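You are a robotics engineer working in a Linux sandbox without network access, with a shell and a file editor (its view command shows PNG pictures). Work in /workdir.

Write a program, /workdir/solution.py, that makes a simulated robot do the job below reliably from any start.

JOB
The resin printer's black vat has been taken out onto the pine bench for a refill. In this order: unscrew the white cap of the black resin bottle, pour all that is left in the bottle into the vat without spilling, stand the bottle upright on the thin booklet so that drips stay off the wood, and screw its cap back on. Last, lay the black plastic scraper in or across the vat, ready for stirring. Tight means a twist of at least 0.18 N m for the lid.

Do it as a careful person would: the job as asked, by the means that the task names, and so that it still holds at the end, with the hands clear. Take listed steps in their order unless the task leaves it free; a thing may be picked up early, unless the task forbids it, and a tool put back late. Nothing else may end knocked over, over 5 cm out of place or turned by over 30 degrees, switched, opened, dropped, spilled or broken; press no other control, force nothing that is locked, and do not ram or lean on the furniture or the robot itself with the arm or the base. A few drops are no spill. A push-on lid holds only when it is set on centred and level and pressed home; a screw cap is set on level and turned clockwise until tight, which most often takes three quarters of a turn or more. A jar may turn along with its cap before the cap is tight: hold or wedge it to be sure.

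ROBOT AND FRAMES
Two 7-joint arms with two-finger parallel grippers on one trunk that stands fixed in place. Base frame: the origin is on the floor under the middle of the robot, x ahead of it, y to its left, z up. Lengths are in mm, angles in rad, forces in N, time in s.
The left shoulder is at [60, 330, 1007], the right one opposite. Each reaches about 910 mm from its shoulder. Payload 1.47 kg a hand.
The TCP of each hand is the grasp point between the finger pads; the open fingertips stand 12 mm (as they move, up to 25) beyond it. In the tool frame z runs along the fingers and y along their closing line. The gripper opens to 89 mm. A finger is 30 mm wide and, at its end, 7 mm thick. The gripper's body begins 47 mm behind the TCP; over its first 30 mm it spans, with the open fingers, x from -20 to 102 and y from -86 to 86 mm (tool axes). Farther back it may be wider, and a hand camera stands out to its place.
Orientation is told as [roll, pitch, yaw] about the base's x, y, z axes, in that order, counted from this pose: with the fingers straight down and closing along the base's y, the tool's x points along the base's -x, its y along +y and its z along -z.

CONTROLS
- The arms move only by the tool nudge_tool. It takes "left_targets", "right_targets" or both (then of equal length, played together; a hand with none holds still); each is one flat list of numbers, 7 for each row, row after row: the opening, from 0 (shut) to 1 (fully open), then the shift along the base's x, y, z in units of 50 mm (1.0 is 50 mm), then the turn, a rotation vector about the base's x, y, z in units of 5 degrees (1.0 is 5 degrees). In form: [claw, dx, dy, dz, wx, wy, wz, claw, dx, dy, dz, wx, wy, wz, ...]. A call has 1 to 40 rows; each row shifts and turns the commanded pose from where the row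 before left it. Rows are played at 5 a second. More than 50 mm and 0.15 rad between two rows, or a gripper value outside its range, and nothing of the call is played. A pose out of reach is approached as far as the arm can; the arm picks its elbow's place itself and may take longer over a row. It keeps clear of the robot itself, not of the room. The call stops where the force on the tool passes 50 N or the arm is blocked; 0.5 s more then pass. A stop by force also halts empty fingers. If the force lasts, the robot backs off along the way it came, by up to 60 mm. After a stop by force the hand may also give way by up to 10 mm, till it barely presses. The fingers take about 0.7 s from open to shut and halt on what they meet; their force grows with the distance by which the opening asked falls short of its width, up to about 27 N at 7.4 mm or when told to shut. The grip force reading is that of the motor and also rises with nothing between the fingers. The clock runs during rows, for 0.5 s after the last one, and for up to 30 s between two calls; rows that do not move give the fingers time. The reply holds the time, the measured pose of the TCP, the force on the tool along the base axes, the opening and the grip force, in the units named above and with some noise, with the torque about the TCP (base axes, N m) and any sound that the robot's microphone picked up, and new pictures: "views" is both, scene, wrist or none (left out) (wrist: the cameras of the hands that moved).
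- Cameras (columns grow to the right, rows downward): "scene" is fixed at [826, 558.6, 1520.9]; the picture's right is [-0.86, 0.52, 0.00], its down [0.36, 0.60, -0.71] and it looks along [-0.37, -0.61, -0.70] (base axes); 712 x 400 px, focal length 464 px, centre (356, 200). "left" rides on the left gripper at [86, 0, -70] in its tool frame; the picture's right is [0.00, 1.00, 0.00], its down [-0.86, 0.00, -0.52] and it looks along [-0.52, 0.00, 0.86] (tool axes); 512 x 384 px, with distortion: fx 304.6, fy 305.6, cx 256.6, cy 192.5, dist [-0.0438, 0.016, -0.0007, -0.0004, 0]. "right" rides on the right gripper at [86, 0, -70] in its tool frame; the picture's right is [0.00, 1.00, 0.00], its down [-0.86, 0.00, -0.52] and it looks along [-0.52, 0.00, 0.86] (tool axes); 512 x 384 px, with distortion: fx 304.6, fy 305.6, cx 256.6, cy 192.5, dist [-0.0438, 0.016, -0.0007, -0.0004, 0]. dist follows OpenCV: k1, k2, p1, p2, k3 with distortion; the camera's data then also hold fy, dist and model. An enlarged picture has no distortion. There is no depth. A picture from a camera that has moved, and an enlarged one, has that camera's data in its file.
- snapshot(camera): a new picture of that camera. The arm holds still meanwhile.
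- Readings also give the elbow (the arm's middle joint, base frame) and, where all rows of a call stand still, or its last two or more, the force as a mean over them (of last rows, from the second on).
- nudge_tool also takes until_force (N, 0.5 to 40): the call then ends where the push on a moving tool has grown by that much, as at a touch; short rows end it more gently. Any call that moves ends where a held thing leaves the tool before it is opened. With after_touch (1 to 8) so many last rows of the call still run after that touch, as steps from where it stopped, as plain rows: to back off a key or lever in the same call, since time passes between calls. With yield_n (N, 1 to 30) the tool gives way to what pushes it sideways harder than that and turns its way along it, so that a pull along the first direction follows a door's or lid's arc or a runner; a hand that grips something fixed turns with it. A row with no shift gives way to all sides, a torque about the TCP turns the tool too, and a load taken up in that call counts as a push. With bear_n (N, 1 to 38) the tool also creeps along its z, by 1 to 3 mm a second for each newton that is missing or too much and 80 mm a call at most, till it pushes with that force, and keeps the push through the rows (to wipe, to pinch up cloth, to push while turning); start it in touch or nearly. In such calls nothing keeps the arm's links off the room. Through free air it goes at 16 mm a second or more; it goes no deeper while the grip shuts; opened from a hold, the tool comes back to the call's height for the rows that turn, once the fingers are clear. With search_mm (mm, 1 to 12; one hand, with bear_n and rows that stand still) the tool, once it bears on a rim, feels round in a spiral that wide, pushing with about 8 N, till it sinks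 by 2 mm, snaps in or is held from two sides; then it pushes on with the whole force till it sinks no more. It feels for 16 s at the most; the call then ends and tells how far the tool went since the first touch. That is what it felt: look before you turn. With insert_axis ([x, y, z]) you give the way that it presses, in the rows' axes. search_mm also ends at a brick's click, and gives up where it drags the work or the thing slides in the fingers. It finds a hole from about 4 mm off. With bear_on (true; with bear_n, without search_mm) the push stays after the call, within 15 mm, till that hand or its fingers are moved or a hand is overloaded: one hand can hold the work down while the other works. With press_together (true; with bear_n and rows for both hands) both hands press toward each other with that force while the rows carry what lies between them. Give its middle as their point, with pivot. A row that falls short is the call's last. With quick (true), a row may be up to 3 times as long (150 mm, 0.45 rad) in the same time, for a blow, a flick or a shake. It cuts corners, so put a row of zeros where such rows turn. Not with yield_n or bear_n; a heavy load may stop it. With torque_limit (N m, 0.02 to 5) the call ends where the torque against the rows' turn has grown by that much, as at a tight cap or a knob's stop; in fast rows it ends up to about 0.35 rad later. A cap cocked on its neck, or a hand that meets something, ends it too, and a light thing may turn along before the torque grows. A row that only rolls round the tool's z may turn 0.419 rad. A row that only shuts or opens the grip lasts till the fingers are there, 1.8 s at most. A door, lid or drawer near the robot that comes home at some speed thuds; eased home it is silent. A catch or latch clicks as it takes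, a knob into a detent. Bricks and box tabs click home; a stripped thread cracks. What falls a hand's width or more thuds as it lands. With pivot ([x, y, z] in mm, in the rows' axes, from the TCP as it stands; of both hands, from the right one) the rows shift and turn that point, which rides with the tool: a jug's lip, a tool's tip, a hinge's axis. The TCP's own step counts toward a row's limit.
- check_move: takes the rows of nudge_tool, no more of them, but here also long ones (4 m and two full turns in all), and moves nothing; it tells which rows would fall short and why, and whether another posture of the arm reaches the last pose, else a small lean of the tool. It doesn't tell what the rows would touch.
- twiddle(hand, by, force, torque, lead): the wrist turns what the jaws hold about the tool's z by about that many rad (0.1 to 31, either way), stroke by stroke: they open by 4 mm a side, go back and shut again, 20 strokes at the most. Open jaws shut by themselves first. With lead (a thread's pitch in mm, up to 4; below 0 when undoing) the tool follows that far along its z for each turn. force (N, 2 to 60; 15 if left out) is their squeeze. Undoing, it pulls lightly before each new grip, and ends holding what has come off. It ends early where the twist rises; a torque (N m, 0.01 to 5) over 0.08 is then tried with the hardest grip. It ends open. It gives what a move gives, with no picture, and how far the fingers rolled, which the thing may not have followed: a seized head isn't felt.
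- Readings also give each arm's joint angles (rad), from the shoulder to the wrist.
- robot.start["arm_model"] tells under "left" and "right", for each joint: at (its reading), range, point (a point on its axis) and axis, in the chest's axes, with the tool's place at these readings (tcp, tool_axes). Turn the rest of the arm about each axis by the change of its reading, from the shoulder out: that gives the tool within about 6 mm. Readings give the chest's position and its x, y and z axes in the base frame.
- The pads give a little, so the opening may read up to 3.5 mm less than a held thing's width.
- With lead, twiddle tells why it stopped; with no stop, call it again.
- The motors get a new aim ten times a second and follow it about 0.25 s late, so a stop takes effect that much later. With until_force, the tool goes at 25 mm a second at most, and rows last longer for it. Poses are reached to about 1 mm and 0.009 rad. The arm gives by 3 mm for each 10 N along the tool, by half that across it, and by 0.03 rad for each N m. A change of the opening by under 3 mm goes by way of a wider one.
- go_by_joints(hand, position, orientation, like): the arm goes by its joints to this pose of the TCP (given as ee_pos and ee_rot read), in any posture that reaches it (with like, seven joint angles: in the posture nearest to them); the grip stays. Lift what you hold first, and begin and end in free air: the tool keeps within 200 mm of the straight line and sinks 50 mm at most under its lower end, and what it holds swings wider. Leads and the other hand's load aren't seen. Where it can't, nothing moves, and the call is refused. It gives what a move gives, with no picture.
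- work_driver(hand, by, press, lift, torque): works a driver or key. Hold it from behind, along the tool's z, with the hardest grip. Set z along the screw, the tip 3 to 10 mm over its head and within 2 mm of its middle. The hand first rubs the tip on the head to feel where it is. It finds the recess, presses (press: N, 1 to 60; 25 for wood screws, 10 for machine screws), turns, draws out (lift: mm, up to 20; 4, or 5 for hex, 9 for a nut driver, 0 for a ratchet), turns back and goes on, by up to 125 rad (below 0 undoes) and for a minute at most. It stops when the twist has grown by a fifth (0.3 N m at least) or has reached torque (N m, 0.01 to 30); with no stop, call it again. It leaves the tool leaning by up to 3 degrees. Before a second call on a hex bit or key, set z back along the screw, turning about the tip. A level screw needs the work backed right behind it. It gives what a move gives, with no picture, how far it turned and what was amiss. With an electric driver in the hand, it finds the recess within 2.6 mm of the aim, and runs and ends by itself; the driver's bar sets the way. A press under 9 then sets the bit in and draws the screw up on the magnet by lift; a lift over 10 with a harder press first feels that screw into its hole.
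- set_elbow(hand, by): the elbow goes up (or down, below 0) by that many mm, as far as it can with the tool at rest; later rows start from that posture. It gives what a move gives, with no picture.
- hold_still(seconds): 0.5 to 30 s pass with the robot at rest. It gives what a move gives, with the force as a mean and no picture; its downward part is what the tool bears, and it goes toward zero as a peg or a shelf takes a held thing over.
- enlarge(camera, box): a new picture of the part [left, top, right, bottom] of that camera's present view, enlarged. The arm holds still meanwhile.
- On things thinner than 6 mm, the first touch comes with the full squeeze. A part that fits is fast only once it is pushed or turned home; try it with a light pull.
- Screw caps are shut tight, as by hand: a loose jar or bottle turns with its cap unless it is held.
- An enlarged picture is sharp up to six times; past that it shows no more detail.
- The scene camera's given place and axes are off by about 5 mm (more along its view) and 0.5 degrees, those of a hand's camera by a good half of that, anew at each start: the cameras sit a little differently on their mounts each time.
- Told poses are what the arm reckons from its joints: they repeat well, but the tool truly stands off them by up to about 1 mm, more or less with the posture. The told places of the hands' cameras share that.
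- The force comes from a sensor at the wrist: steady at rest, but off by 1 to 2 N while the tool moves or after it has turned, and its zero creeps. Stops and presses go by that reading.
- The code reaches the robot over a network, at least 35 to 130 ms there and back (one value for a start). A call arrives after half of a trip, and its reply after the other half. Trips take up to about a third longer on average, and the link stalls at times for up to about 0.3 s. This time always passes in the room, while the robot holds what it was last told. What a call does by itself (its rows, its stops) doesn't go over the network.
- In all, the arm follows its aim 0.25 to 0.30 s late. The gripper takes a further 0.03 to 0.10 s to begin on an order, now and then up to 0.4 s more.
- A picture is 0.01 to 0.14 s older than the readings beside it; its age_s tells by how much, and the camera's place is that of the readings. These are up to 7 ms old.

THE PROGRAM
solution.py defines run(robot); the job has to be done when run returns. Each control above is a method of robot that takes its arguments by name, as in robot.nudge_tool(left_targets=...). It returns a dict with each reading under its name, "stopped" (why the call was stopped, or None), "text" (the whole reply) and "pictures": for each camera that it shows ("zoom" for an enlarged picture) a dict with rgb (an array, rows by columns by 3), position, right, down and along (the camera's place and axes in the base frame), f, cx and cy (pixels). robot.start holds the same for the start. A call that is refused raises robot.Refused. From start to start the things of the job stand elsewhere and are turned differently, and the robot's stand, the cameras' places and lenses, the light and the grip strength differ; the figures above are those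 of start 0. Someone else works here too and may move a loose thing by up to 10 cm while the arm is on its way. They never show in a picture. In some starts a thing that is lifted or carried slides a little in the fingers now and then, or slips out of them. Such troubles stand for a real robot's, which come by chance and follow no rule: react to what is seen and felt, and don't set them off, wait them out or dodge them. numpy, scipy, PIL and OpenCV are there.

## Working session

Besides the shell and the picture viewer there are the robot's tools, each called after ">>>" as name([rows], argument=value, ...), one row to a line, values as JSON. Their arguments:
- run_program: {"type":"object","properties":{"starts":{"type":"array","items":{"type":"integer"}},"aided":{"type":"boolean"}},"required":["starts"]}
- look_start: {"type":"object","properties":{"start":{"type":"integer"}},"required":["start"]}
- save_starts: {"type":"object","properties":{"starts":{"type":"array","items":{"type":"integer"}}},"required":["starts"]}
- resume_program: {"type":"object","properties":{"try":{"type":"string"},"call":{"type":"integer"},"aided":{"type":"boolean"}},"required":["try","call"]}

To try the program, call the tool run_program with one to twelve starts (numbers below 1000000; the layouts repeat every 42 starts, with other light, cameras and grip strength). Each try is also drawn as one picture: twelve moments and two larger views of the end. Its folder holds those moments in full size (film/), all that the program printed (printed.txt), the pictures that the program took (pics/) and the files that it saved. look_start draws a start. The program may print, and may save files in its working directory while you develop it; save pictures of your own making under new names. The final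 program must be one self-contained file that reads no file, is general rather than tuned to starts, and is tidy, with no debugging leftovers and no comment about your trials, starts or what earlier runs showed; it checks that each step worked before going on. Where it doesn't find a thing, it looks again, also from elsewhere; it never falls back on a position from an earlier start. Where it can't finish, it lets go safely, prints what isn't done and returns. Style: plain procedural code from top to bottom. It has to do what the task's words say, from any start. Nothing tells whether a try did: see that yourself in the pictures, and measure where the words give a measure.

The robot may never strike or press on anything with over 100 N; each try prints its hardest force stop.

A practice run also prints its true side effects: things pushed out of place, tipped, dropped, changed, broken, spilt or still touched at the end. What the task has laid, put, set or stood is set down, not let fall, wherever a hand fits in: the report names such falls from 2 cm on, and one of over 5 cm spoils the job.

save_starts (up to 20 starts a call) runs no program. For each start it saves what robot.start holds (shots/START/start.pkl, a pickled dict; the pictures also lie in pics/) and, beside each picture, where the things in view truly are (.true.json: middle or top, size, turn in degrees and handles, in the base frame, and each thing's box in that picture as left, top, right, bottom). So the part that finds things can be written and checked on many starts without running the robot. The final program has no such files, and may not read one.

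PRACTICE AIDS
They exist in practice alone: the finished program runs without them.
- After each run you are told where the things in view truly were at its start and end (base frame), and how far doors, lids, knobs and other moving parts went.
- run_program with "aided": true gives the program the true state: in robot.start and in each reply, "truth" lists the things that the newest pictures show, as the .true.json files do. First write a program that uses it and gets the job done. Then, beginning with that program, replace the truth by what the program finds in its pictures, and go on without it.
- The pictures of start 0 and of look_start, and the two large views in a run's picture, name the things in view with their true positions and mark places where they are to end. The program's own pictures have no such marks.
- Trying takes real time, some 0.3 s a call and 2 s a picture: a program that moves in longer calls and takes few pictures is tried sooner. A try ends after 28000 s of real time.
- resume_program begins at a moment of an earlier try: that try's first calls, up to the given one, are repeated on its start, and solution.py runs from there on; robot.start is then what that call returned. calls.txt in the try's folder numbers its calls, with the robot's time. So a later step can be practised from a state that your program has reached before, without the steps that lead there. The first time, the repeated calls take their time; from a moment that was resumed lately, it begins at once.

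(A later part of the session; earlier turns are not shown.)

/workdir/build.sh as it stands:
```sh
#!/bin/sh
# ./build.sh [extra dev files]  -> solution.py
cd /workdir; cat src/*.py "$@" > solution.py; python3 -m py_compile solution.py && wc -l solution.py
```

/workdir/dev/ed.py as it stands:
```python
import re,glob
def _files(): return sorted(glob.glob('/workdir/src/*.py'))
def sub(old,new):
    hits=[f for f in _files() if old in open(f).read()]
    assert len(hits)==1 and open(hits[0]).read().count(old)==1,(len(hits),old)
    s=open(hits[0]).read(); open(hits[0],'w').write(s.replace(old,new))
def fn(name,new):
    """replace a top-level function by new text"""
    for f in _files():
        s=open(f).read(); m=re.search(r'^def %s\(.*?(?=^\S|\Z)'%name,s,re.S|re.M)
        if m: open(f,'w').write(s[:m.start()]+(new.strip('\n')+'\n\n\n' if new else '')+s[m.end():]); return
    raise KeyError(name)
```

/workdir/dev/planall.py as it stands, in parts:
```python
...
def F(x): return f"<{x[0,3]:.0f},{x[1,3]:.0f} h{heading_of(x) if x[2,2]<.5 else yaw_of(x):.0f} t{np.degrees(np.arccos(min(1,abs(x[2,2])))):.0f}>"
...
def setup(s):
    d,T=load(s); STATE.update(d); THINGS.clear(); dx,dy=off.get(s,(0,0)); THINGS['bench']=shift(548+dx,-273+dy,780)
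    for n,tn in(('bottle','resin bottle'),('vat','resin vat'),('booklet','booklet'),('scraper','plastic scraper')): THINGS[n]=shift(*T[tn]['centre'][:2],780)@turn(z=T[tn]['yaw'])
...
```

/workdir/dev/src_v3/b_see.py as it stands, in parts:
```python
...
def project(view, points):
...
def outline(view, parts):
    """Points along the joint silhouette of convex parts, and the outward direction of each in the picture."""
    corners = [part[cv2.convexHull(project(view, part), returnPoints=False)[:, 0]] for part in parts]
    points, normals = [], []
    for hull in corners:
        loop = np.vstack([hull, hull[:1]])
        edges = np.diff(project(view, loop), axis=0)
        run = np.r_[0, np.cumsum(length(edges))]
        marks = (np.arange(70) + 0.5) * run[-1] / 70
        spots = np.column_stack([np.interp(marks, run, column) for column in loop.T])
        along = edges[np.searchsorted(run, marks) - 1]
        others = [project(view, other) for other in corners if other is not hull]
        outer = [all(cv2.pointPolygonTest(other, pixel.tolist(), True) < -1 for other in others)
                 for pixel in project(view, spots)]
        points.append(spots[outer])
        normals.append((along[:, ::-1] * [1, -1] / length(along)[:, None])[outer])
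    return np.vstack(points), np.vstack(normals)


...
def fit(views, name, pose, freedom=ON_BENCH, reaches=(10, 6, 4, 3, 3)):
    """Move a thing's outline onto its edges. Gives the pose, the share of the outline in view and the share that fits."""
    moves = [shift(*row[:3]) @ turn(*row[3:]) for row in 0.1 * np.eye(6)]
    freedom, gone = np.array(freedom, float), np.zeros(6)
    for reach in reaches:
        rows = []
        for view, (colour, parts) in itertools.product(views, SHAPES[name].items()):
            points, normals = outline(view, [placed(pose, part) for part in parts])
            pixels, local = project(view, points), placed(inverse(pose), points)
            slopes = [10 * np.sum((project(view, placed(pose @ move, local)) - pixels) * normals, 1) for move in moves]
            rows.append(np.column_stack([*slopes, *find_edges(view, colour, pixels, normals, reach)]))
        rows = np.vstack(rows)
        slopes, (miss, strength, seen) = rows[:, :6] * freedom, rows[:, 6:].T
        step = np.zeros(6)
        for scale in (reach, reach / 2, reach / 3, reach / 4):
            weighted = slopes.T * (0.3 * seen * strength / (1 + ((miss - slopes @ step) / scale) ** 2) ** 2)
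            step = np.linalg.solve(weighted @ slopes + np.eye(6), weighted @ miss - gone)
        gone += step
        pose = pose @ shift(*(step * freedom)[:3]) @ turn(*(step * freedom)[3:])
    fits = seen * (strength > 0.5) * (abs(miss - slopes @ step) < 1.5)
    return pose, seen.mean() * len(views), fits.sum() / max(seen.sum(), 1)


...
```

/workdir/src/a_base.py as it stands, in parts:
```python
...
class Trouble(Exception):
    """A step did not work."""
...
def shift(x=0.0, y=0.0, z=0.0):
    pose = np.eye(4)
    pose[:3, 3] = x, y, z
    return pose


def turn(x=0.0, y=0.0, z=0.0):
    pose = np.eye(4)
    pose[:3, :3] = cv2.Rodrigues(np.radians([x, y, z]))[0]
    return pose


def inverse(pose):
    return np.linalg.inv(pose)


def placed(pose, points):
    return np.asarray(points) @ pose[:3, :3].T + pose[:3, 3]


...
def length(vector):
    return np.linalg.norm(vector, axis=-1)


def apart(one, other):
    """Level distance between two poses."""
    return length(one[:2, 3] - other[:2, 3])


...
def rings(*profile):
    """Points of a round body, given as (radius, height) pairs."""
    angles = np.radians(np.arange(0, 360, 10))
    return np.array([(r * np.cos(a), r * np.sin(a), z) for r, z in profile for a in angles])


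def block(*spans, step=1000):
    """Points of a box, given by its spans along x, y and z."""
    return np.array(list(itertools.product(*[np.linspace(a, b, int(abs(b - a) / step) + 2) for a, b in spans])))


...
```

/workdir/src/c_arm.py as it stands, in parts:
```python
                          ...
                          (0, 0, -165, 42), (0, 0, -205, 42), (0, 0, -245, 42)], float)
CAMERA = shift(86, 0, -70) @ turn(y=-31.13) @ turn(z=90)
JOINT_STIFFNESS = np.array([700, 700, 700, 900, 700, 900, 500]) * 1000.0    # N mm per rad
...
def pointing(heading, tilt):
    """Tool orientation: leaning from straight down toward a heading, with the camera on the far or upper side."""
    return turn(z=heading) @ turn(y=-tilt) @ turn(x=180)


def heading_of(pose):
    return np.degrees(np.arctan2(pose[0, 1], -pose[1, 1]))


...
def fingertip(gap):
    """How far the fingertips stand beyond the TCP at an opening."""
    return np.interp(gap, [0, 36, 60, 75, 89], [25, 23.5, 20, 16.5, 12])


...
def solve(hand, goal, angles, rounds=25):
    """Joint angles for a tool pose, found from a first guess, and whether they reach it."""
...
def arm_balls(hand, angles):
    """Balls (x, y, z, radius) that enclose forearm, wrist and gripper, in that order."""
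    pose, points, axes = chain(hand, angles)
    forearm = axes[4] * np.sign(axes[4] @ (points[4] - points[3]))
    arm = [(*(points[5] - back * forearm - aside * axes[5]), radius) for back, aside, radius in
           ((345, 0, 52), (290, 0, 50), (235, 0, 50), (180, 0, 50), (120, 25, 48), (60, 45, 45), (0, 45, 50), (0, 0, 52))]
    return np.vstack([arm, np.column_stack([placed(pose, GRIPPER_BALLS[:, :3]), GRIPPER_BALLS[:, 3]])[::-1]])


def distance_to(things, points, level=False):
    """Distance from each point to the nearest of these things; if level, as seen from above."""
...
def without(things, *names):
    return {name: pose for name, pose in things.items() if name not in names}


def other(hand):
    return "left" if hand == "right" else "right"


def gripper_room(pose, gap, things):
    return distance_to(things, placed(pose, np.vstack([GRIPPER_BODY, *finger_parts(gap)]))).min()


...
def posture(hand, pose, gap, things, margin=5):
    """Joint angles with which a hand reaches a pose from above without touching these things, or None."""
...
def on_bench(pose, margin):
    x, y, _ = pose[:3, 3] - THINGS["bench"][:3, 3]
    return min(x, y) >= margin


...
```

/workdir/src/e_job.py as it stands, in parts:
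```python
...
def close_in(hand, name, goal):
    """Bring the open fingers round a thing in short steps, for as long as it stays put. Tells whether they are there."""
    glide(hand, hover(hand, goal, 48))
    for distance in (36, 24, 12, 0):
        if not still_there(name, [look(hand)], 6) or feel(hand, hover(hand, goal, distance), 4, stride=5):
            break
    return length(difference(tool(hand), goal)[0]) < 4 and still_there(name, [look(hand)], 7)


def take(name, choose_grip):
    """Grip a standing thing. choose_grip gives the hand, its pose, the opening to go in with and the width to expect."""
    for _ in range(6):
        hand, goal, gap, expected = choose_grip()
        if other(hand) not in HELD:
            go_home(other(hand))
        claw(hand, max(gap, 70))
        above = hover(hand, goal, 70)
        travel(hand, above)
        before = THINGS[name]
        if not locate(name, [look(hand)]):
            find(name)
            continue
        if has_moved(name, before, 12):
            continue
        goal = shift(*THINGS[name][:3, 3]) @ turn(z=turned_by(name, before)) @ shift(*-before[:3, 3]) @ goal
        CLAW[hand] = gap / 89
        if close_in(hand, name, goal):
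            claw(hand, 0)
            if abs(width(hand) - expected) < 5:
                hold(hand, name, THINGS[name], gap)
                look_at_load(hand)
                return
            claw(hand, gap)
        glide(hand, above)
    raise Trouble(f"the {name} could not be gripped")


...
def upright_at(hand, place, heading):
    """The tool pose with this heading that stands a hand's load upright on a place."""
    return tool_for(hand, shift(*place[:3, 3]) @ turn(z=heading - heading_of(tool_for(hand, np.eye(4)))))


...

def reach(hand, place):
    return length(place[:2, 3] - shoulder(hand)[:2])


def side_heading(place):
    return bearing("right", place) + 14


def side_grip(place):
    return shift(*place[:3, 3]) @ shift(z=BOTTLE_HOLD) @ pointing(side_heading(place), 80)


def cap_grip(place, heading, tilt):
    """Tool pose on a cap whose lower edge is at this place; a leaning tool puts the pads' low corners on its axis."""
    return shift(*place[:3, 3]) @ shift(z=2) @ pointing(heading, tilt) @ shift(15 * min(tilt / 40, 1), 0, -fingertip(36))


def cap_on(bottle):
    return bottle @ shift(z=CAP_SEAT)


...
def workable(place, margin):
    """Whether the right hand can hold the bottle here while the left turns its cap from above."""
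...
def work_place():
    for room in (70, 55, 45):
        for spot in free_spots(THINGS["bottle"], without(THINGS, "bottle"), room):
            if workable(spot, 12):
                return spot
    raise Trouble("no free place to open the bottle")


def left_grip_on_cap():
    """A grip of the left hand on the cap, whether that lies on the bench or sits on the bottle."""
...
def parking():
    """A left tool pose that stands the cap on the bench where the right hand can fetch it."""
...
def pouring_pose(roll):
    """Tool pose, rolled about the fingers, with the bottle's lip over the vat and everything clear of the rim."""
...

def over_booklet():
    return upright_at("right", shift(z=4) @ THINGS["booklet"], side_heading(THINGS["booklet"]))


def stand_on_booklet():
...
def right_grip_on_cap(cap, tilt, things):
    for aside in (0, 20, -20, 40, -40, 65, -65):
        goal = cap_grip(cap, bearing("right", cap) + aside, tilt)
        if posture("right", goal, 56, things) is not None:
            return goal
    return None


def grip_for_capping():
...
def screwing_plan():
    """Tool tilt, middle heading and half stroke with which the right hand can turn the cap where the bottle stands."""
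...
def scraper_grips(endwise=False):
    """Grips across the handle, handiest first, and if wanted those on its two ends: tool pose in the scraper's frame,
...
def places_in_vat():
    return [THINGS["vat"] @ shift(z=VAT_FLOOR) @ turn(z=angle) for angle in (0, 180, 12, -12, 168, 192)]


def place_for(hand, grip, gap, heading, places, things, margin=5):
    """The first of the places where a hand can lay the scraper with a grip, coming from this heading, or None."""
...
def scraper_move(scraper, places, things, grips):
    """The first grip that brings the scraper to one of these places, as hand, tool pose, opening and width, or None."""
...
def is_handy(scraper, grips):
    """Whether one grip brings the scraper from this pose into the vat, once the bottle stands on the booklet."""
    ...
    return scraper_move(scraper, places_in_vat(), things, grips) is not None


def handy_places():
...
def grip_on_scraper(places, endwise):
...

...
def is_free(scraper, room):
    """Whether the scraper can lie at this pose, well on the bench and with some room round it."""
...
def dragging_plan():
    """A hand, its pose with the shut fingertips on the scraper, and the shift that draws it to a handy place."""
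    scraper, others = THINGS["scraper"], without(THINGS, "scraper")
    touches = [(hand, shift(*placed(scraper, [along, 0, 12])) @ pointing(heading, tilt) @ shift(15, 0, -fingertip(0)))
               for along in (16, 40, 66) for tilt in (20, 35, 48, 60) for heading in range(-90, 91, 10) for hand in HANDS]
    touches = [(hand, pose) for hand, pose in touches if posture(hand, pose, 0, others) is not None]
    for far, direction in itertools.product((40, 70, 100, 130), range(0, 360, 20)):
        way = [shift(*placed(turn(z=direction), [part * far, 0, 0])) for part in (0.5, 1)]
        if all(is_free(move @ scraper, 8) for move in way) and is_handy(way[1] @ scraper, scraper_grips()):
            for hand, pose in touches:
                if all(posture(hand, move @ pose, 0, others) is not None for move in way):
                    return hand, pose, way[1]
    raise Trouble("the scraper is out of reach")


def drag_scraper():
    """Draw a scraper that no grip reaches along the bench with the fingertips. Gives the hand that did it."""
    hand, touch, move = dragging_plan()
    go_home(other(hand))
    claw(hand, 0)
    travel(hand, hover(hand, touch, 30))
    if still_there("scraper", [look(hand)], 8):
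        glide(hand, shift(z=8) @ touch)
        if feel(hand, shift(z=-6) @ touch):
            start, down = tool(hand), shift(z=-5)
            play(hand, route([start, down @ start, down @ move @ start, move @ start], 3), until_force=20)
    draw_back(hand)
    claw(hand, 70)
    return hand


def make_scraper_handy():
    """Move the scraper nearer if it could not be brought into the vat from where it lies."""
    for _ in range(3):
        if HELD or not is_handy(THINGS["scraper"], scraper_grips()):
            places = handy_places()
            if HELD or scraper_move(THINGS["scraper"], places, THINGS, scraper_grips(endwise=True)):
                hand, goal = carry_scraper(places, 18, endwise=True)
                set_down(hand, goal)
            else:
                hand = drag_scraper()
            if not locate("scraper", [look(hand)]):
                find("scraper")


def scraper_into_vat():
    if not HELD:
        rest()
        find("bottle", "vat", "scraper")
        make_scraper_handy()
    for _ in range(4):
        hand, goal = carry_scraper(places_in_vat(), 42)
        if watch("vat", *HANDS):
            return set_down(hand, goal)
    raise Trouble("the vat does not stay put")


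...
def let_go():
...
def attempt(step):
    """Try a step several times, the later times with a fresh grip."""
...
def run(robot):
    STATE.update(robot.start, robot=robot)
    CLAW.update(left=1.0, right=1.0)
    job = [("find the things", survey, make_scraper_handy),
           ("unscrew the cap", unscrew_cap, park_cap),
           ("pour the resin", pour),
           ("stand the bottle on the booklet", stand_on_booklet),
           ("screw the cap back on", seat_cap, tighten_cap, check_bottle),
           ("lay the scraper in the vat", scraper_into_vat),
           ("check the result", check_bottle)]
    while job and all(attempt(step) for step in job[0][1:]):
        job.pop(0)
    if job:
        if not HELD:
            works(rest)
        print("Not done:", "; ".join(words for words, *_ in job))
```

```bash
cd /workdir; ./build.sh; python3 -m pyflakes solution.py 2>&1 | head; awk 'length>120{print FILENAME": "FNR": "length}' src/*.py; python3 - <<'E'
import ast,re
s=open('/workdir/solution.py').read(); t=ast.parse(s)
names=[n.name for n in t.body if isinstance(n,(ast.FunctionDef,ast.ClassDef))]+[x.id for n in t.body if isinstance(n,ast.Assign) for x in n.targets if isinstance(x,ast.Name)]
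used={}
for n in ast.walk(t):
    if isinstance(n,ast.Name) and isinstance(n.ctx,ast.Load): used[n.id]=used.get(n.id,0)+1
print('unused',[n for n in names if n not in used]); print('dups',[n for n in set(names) if names.count(n)>1])
for f in t.body:
    if isinstance(f,ast.FunctionDef):
        st={n.id for n in ast.walk(f) if isinstance(n,ast.Name) and isinstance(n.ctx,ast.Store)}|{a.arg for a in f.args.args}; ld={n.id for n in ast.walk(f) if isinstance(n,ast.Name) and isinstance(n.ctx,ast.Load)}
        if st-ld-{'_'}: print(f.name,'unused',st-ld-{'_'})
        if st&set(names): print(f.name,'shadows',st&set(names))
print(re.findall(r'\n{4,}',s).__len__(), repr(s[-60:]))
E
grep -n -i "truth\|trial\|start [0-9]\|open(\|debug" solution.py | head
```

```text
1557 solution.py
python3.13: No module named pyflakes
src/b_see.py: 128: 122
src/c_arm.py: 118: 122
src/e_job.py: 11: 121
src/e_job.py: 20: 121
src/e_job.py: 145: 121
src/e_job.py: 632: 122
unused []
dups []
apart shadows {'other'}
outline shadows {'other', 'run'}
find_edges shadows {'reach'}
fit shadows {'reach'}
0 '  print("Not done:", "; ".join(words for words, *_ in job))\n'
```

View /workdir/runs/030_start62/film.png

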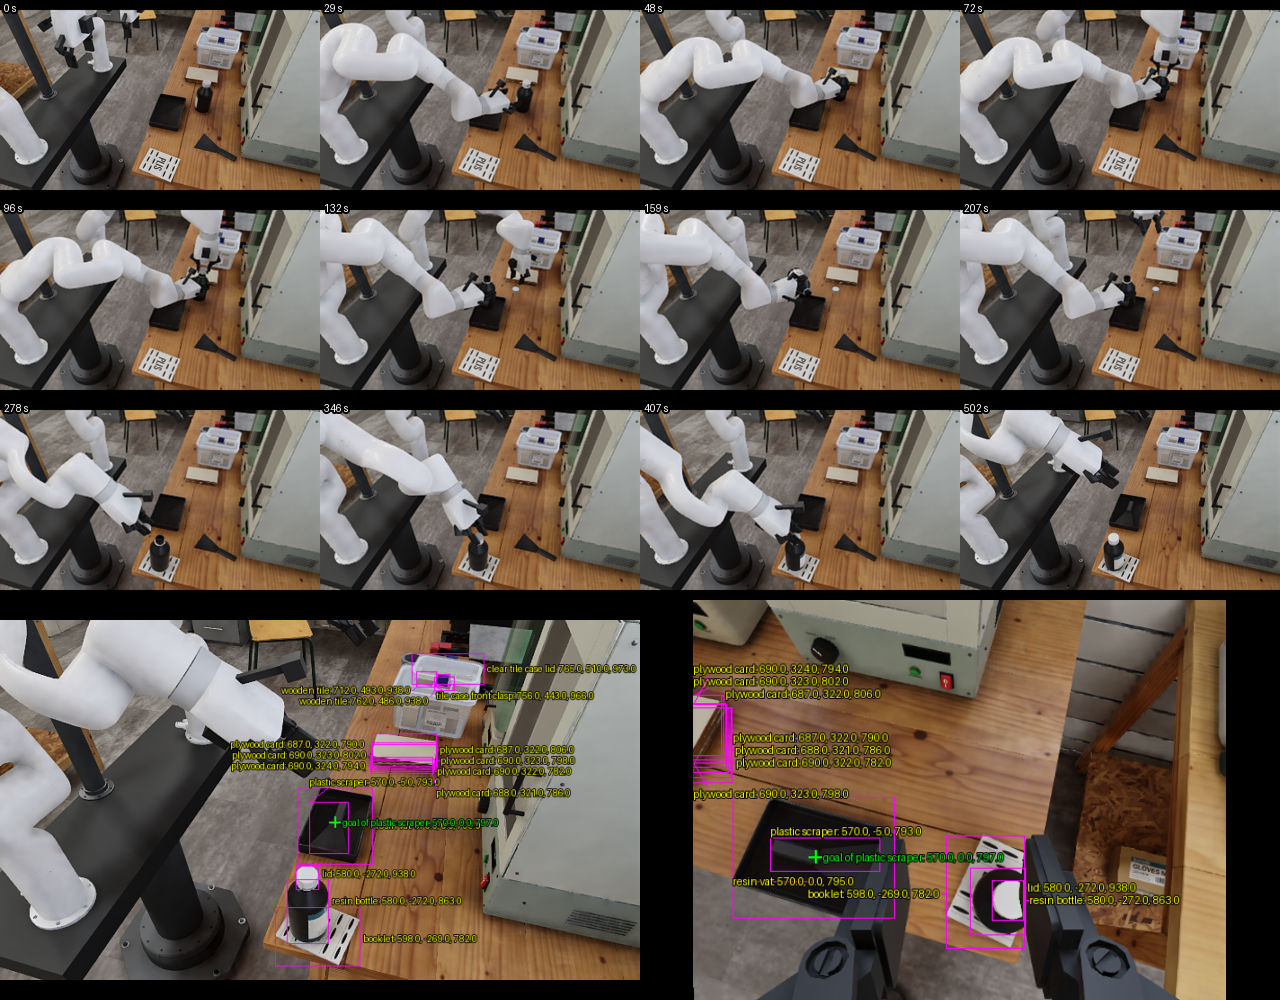

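```bash
cd /workdir; cat > /tmp/e.py <<'E'
exec(open('/workdir/dev/ed.py').read())
sub('''def apart(one, other):
    """Level distance between two poses."""
    return length(one[:2, 3] - other[:2, 3])''','''def apart(first, second):
    """Level distance between two poses."""
    return length(first[:2, 3] - second[:2, 3])''')
sub('''        run = np.r_[0, np.cumsum(length(edges))]
        marks = (np.arange(70) + 0.5) * run[-1] / 70
        spots = np.column_stack([np.interp(marks, run, column) for column in loop.T])
        along = edges[np.searchsorted(run, marks) - 1]
        others = [project(view, other) for other in corners if other is not hull]
        outer = [all(cv2.pointPolygonTest(other, pixel.tolist(), True) < -1 for other in others)''','''        way = np.r_[0, np.cumsum(length(edges))]
        marks = (np.arange(70) + 0.5) * way[-1] / 70
        spots = np.column_stack([np.interp(marks, way, column) for column in loop.T])
        along = edges[np.searchsorted(way, marks) - 1]
        others = [project(view, part) for part in corners if part is not hull]
        outer = [all(cv2.pointPolygonTest(polygon, pixel.tolist(), True) < -1 for polygon in others)''')
sub('''"""Move a thing's outline onto its edges. Gives the pose, the share of the outline in view and the share that fits."""''','''"""Move a thing's outline onto its edges. Gives the pose, and the shares of the outline that show and that fit."""''')
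sub('''    arm = [(*(points[5] - back * forearm - aside * axes[5]), radius) for back, aside, radius in
           ((345, 0, 52), (290, 0, 50), (235, 0, 50), (180, 0, 50), (120, 25, 48), (60, 45, 45), (0, 45, 50), (0, 0, 52))]''','''    arm = [(*(points[5] - back * forearm - aside * axes[5]), radius) for back, aside, radius in FOREARM_BALLS]''')
sub('''CAMERA = shift(86''','''FOREARM_BALLS = [(345, 0, 52), (290, 0, 50), (235, 0, 50), (180, 0, 50), (120, 25, 48), (60, 45, 45), (0, 45, 50),
                 (0, 0, 52)]
CAMERA = shift(86''')
sub('''"""Bring the open fingers round a thing in short steps, for as long as it stays put. Tells whether they are there."""''','''"""Bring the open fingers round a thing in short steps, as long as it stays put. Tells whether they are there."""''')
sub('''"""Grip a standing thing. choose_grip gives the hand, its pose, the opening to go in with and the width to expect."""''','''"""Grip a standing thing. choose_grip gives the hand, its pose, the opening to go in with and the width held."""''')
sub('''    return shift(*place[:3, 3]) @ shift(z=2) @ pointing(heading, tilt) @ shift(15 * min(tilt / 40, 1), 0, -fingertip(36))''','''    from_corners = shift(15 * min(tilt / 40, 1), 0, -fingertip(36))
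    return shift(*place[:3, 3]) @ shift(z=2) @ pointing(heading, tilt) @ from_corners''')
sub('''               for along in (16, 40, 66) for tilt in (20, 35, 48, 60) for heading in range(-90, 91, 10) for hand in HANDS]''','''               for along in (16, 40, 66) for tilt in (20, 35, 48, 60)
               for heading in range(-90, 91, 10) for hand in HANDS]''')
fn('over_booklet','''def over_booklet():
    """Tool pose that stands the bottle just beyond the booklet's middle, as screwing will draw it toward the arm."""
    return upright_at("right", shift(4, 0, 4) @ THINGS["booklet"], side_heading(THINGS["booklet"]))
''')
E
python3 /tmp/e.py; sed -i 's/\breach("/distance_from("/g; s/^def reach(hand, place)/def distance_from(hand, place)/' src/e_job.py; awk 'length>120{print FILENAME": "FNR": "$0}' src/*.py; sed -i 's/\breach(/distance_from(/g' dev/planall.py; cat dev/planall.py
```

```text
src/e_job.py: 258:         if distance_from("left", spot) > 705 or distance_from("right", spot) > 845 or right_grip_on_cap(spot, 40, later) is None:
exec(open('/workdir/dev/off.py').read())
def F(x): return f"<{x[0,3]:.0f},{x[1,3]:.0f} h{heading_of(x) if x[2,2]<.5 else yaw_of(x):.0f} t{np.degrees(np.arccos(min(1,abs(x[2,2])))):.0f}>"
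off={2:(-50,0),3:(-50,-50),13:(-50,-50),20:(-50,-50),27:(-50,-50),21:(-50,50),10:(50,-50),28:(50,50),1:(0,50),9:(0,50),22:(0,50),16:(0,-50),26:(0,-50),19:(0,-50),18:(-50,0),12:(-50,50),29:(-50,0)}
def setup(s):
    d,T=load(s); STATE.update(d); THINGS.clear(); dx,dy=off.get(s,(0,0)); THINGS['bench']=shift(548+dx,-273+dy,780)
    for n,tn in(('bottle','resin bottle'),('vat','resin vat'),('booklet','booklet'),('scraper','plastic scraper')): THINGS[n]=shift(*T[tn]['centre'][:2],780)@turn(z=T[tn]['yaw'])
if __name__=='__main__':
  for s in map(int,sys.argv[1:]) if sys.argv[1:] else range(30):
    setup(s); o=f'{s:2} '; t=time.time()
    try:
        last=is_handy(THINGS['scraper'],scraper_grips()); later=dict(THINGS,bottle=THINGS['booklet']); pl=places_in_vat() if last else handy_places()
        m=scraper_move(THINGS['scraper'],pl,later,scraper_grips()) if last else grip_on_scraper(pl,True); p=place_for(m[0],inverse(THINGS['scraper'])@m[1],m[2],heading_of(m[1]),pl,THINGS)
        o+=f"{m[0][0]}{m[2]} {F(m[1])} {'direct' if last else F(p)} {time.time()-t:.0f}s"
        if not last: THINGS['scraper']=p
    except Trouble as e: o+=str(e)
    o=o.ljust(62); b=THINGS['bottle']; t=time.time()
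    try:
        W=b if workable(b,0) else work_place()
        HELD['right']=dict(name='bottle',pose=inverse(side_grip(W))@W); P=shift(33,-100)@pouring_pose(0); THINGS['bottle']=P@HELD['right']['pose']; STATE['right_joint angles']=solve('right',P,np.array([.5,.3,-.1,2.1,2.6,.9,-2.7]))[0]; HELD.clear()
        o+=f"{'stay' if W is b else 'L' if distance_from('right',b)>865 else 'R'} {W[:2,3].round()} park {F(parking(W))} {time.time()-t:.0f}s"
    except Trouble as e: o+=str(e)
    THINGS['bottle']=shift(z=4)@THINGS['booklet']
    try: p=screwing_plan(); o+=f" screw {distance_from('right',THINGS['bottle']):.0f} {p[0]} {p[1]-bearing('right',THINGS['bottle']):.0f} {p[2]}"
    except Trouble as e: o+=str(e)
    print(o,flush=True)
```

```bash
cd /workdir; cat > /tmp/e.py <<'E'
exec(open('/workdir/dev/ed.py').read())
sub('''        if distance_from("left", spot) > 705 or distance_from("right", spot) > 845 or right_grip_on_cap(spot, 40, later) is None:''','''        if (distance_from("left", spot) > 705 or distance_from("right", spot) > 845
                or right_grip_on_cap(spot, 40, later) is None):''')
E
python3 /tmp/e.py; cat > dev/mixmc.py <<'E'
__name__='x'; exec(open('/workdir/dev/planall.py').read())
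rng=np.random.default_rng(int(sys.argv[1])); L=[]
for s in range(30): setup(s); L.append(dict(THINGS))
RIM={'vat':block((-100,100),(-67,67),(0,0),step=15),'booklet':block((-50,50),(-65,65),(0,0),step=15),'scraper':SURFACE['scraper'],'bottle':rings((36,0))}
n=bad=0
while n<int(sys.argv[2]):
    THINGS.clear(); base=L[rng.integers(30)]; THINGS.update(bench=base['bench'],vat=base['vat']); ok=True
    for name in('bottle','booklet','scraper'):
        for k in range(40):
            src=L[rng.integers(30)]; P=shift(*rng.normal(0,18,2))@src[name]@turn(z=rng.uniform(0,360))
            if on_bench(P,45) and distance_to(THINGS,placed(P,RIM[name]),level=True).min()>12: THINGS[name]=P; break
        else: ok=False
    if not ok: continue
    n+=1; T0=dict(THINGS); st='scr'
    try:
        if not is_handy(THINGS['scraper'],scraper_grips()):
            pl=handy_places(); m=scraper_move(THINGS['scraper'],pl,THINGS,scraper_grips(True))
            if m: THINGS['scraper']=place_for(m[0],inverse(THINGS['scraper'])@m[1],m[2],heading_of(m[1]),pl,THINGS)
            else: THINGS['scraper']=dragging_plan()[2]@THINGS['scraper']
        b=THINGS['bottle']; st='fetch'
        if distance_from('right',b)>865: left_grip_on_cap()
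        elif gripper_room(side_grip(b),89,without(THINGS,'bottle'))<2: raise Trouble('side grip room')
        st='work'; W=b if workable(b,0) else work_place()
        HELD['right']=dict(name='bottle',pose=inverse(side_grip(W))@W); P=pouring_pose(0); THINGS['bottle']=P@HELD['right']['pose']; STATE['right_joint angles']=solve('right',P,np.array([.5,.3,-.1,2.1,2.6,.9,-2.7]))[0]
        THINGS['cap']=shift(-20,100,30)@cap_on(W); HELD['left']=dict(name='cap',pose=inverse(cap_grip(np.eye(4),0,0)))
        st='park'; THINGS['cap']=parking()@HELD['left']['pose']; st='book'
        if distance_from('right',THINGS['booklet'])>875: raise Trouble('far booklet')
        THINGS['bottle']=shift(4,0,4)@THINGS['booklet']; st='capgrip'; grip_for_capping(); st='screw'; screwing_plan()
    except Trouble as e: bad+=1; print(st,e,*[k[:3]+F(v)[:-4] for k,v in T0.items()],flush=True)
    HELD.clear()
print(n,bad)
E
nproc; (timeout 550 python3 dev/mixmc.py 1 120 > /tmp/m1.txt &  timeout 550 python3 dev/mixmc.py 2 120 > /tmp/m2.txt; wait); cat /tmp/m1.txt /tmp/m2.txt | sort | cut -c1-170 | head -40
```

```text
2
120 3
120 4
scr the scraper is out of reach ben<498,-273 h0 vat<610,29 h-163 bot<761,246 h-60 boo<671,-208 h-136 scr<873,-137 h2
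scr the scraper is out of reach ben<548,-223 h0 vat<620,100 h90 bot<838,161 h-10 boo<729,-124 h34 scr<920,-138 h16
scr the scraper is out of reach ben<548,-273 h0 vat<620,50 h90 bot<810,135 h-104 boo<748,-141 h-74 scr<855,16 h59
scr the scraper is out of reach ben<548,-273 h0 vat<635,55 h53 bot<694,223 h-117 boo<636,-201 h-116 scr<920,-136 h-2
scr the scraper is out of reach ben<548,-323 h0 vat<620,0 h90 bot<773,115 h-169 boo<666,-197 h168 scr<851,17 h80
scr the scraper is out of reach ben<598,-323 h0 vat<670,0 h90 bot<795,85 h-67 boo<746,-191 h35 scr<867,-119 h-34
scr the scraper is out of reach ben<598,-323 h0 vat<670,0 h90 bot<810,126 h164 boo<723,-198 h142 scr<875,6 h91
```

```bash
cd /workdir; cat > /tmp/e.py <<'E'
exec(open('/workdir/dev/ed.py').read())
fn('dragging_plan','''def dragging_plan(places):
    """A hand, its pose with the shut fingertips on the scraper, and the shift that draws it to where a grip can
    bring it to one of these places."""
    scraper, others, grips = THINGS["scraper"], without(THINGS, "scraper"), scraper_grips()
    touches = [(hand, shift(*point) @ pointing(heading, tilt) @ shift(15, 0, -fingertip(0)))
               for point in placed(scraper, [(16, 0, 12), (40, 0, 12), (66, 0, 12), (-40, 0, 3)])
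               for tilt in (20, 35, 48, 60) for heading in range(-90, 91, 10) for hand in HANDS]
    touches = [(hand, pose) for hand, pose in touches if posture(hand, pose, 0, others) is not None]
    for far, direction in itertools.product((40, 70, 100, 130), range(0, 360, 20)):
        way = [shift(*placed(turn(z=direction), [part * far, 0, 0])) for part in (0.5, 1)]
        if all(is_free(move @ scraper, 8) for move in way) and scraper_move(way[1] @ scraper, places, others, grips):
            for hand, pose in touches:
                if all(posture(hand, move @ pose, 0, others) is not None for move in way):
                    return hand, pose, way[1]
    raise Trouble("the scraper is out of reach")
''')
sub("def drag_scraper():","def drag_scraper(places):")
sub("hand, touch, move = dragging_plan()","hand, touch, move = dragging_plan(places)")
sub("hand = drag_scraper()","hand = drag_scraper(places)")
sub('''def scraper_into_vat():''','''def prepare_scraper():
    """Bring the scraper within reach before the bottle stands in its way. Failing that, it is tried again later."""
    attempt(make_scraper_handy)
    let_go()


def scraper_into_vat():''')
sub('("find the things", survey, make_scraper_handy)','("find the things", survey, prepare_scraper)')
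E
python3 /tmp/e.py; python3 - <<'E'
s=open('/workdir/dev/mixmc.py').read()
a=s.index("        if not is_handy"); b=s.index("        b=THINGS['bottle']")
s=s[:a]+"        try: handy()\n        except Trouble: pass\n"+s[b:]
s=s.replace("screwing_plan()","screwing_plan(); del THINGS['cap']; HELD.clear(); st='scr'; handy(); grip_on_scraper(places_in_vat(),False)")
s=s.replace("n=bad=0","""def handy():
    for _ in range(3):
        if not is_handy(THINGS['scraper'],scraper_grips()):
            t=time.time(); pl=handy_places(); m=scraper_move(THINGS['scraper'],pl,THINGS,scraper_grips(True))
            if m: THINGS['scraper']=place_for(m[0],inverse(THINGS['scraper'])@m[1],m[2],heading_of(m[1]),pl,THINGS)
            else: h,p,mv=dragging_plan(pl); print('  drag',F(THINGS['scraper']),h,F(p),mv[:2,3].round(),round(placed(inverse(THINGS['scraper']),placed(p,[-15,0,25]))[0]),round(time.time()-t)); THINGS['scraper']=mv@THINGS['scraper']
n=bad=0""")
open('/workdir/dev/mixmc.py','w').write(s)
E
(timeout 550 python3 dev/mixmc.py 1 200 > /tmp/m1.txt &  timeout 550 python3 dev/mixmc.py 2 200 > /tmp/m2.txt; wait); cat /tmp/m1.txt /tmp/m2.txt | sort | cut -c1-170 | head -40
```

```text
  drag <803,12 h80 t0> left <805,29 h-40 t35> [-40.   0.] 16 2
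  drag <814,-2 h88 t0> left <810,52 h-70 t60> [-31.  26.] 40 1
  drag <832,-155 h48 t0> right <841,-142 h-20 t35> [-7. 39.] 16 2
  drag <851,17 h80 t0> right <846,31 h10 t48> [-66. -24.] 16 2
  drag <855,16 h59 t0> right <849,27 h10 t60> [-31.  26.] 16 2
  drag <859,-110 h67 t0> right <864,-96 h-0 t35> [-20.  35.] 16 2
  drag <866,-3 h55 t0> right <861,10 h-0 t60> [-31.  26.] 16 2
  drag <867,-119 h-34 t0> right <878,-128 h10 t35> [-20.  35.] 16 2
  drag <873,-137 h2 t0> right <880,-135 h-10 t48> [-40.   0.] 16 2
  drag <877,-21 h-51 t0> right <873,-33 h-0 t60> [-20.  35.] 16 2
  drag <877,34 h-79 t0> left <873,23 h-30 t48> [-77.  64.] 16 2
  drag <880,3 h81 t0> left <871,26 h-30 t60> [-94.  34.] 16 2
  drag <897,-3 h44 t0> right <860,-31 h-0 t48> [-40.   0.] -40 2
  drag <899,-139 h-34 t0> right <904,-148 h-0 t48> [-38.  14.] 16 2
  drag <910,-135 h47 t0> right <907,-121 h-10 t60> [-70.   0.] 16 2
  drag <920,-136 h-2 t0> right <878,-135 h10 t35> [-38.  14.] -40 2
  drag <920,-138 h16 t0> right <879,-149 h-0 t35> [-31.  26.] -40 2
  drag <926,-144 h144 t0> right <904,-134 h-0 t48> [-31.  26.] 16 2
200 2
200 2
scr the scraper is out of reach ben<548,-273 h0 vat<690,-25 h96 bot<695,202 h122 boo<879,-223 h-114 scr<884,-120 h-28
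scr the scraper is out of reach ben<548,-273 h0 vat<690,-25 h96 bot<717,188 h20 boo<636,-209 h102 scr<813,-163 h37
scr the scraper is out of reach ben<598,-223 h0 vat<670,100 h90 bot<885,133 h104 boo<683,-122 h107 scr<903,-148 h84
scr the scraper is out of reach ben<598,-323 h0 vat<670,0 h90 bot<662,175 h-175 boo<747,-190 h-163 scr<932,-189 h-47
```

```bash
cd /workdir; ./build.sh; awk 'length>120{print FILENAME": "FNR": "$0}' solution.py; cp -r src dev/src_v4; cp solution.py dev/solution_v4.py
```

```text
1569 solution.py
```

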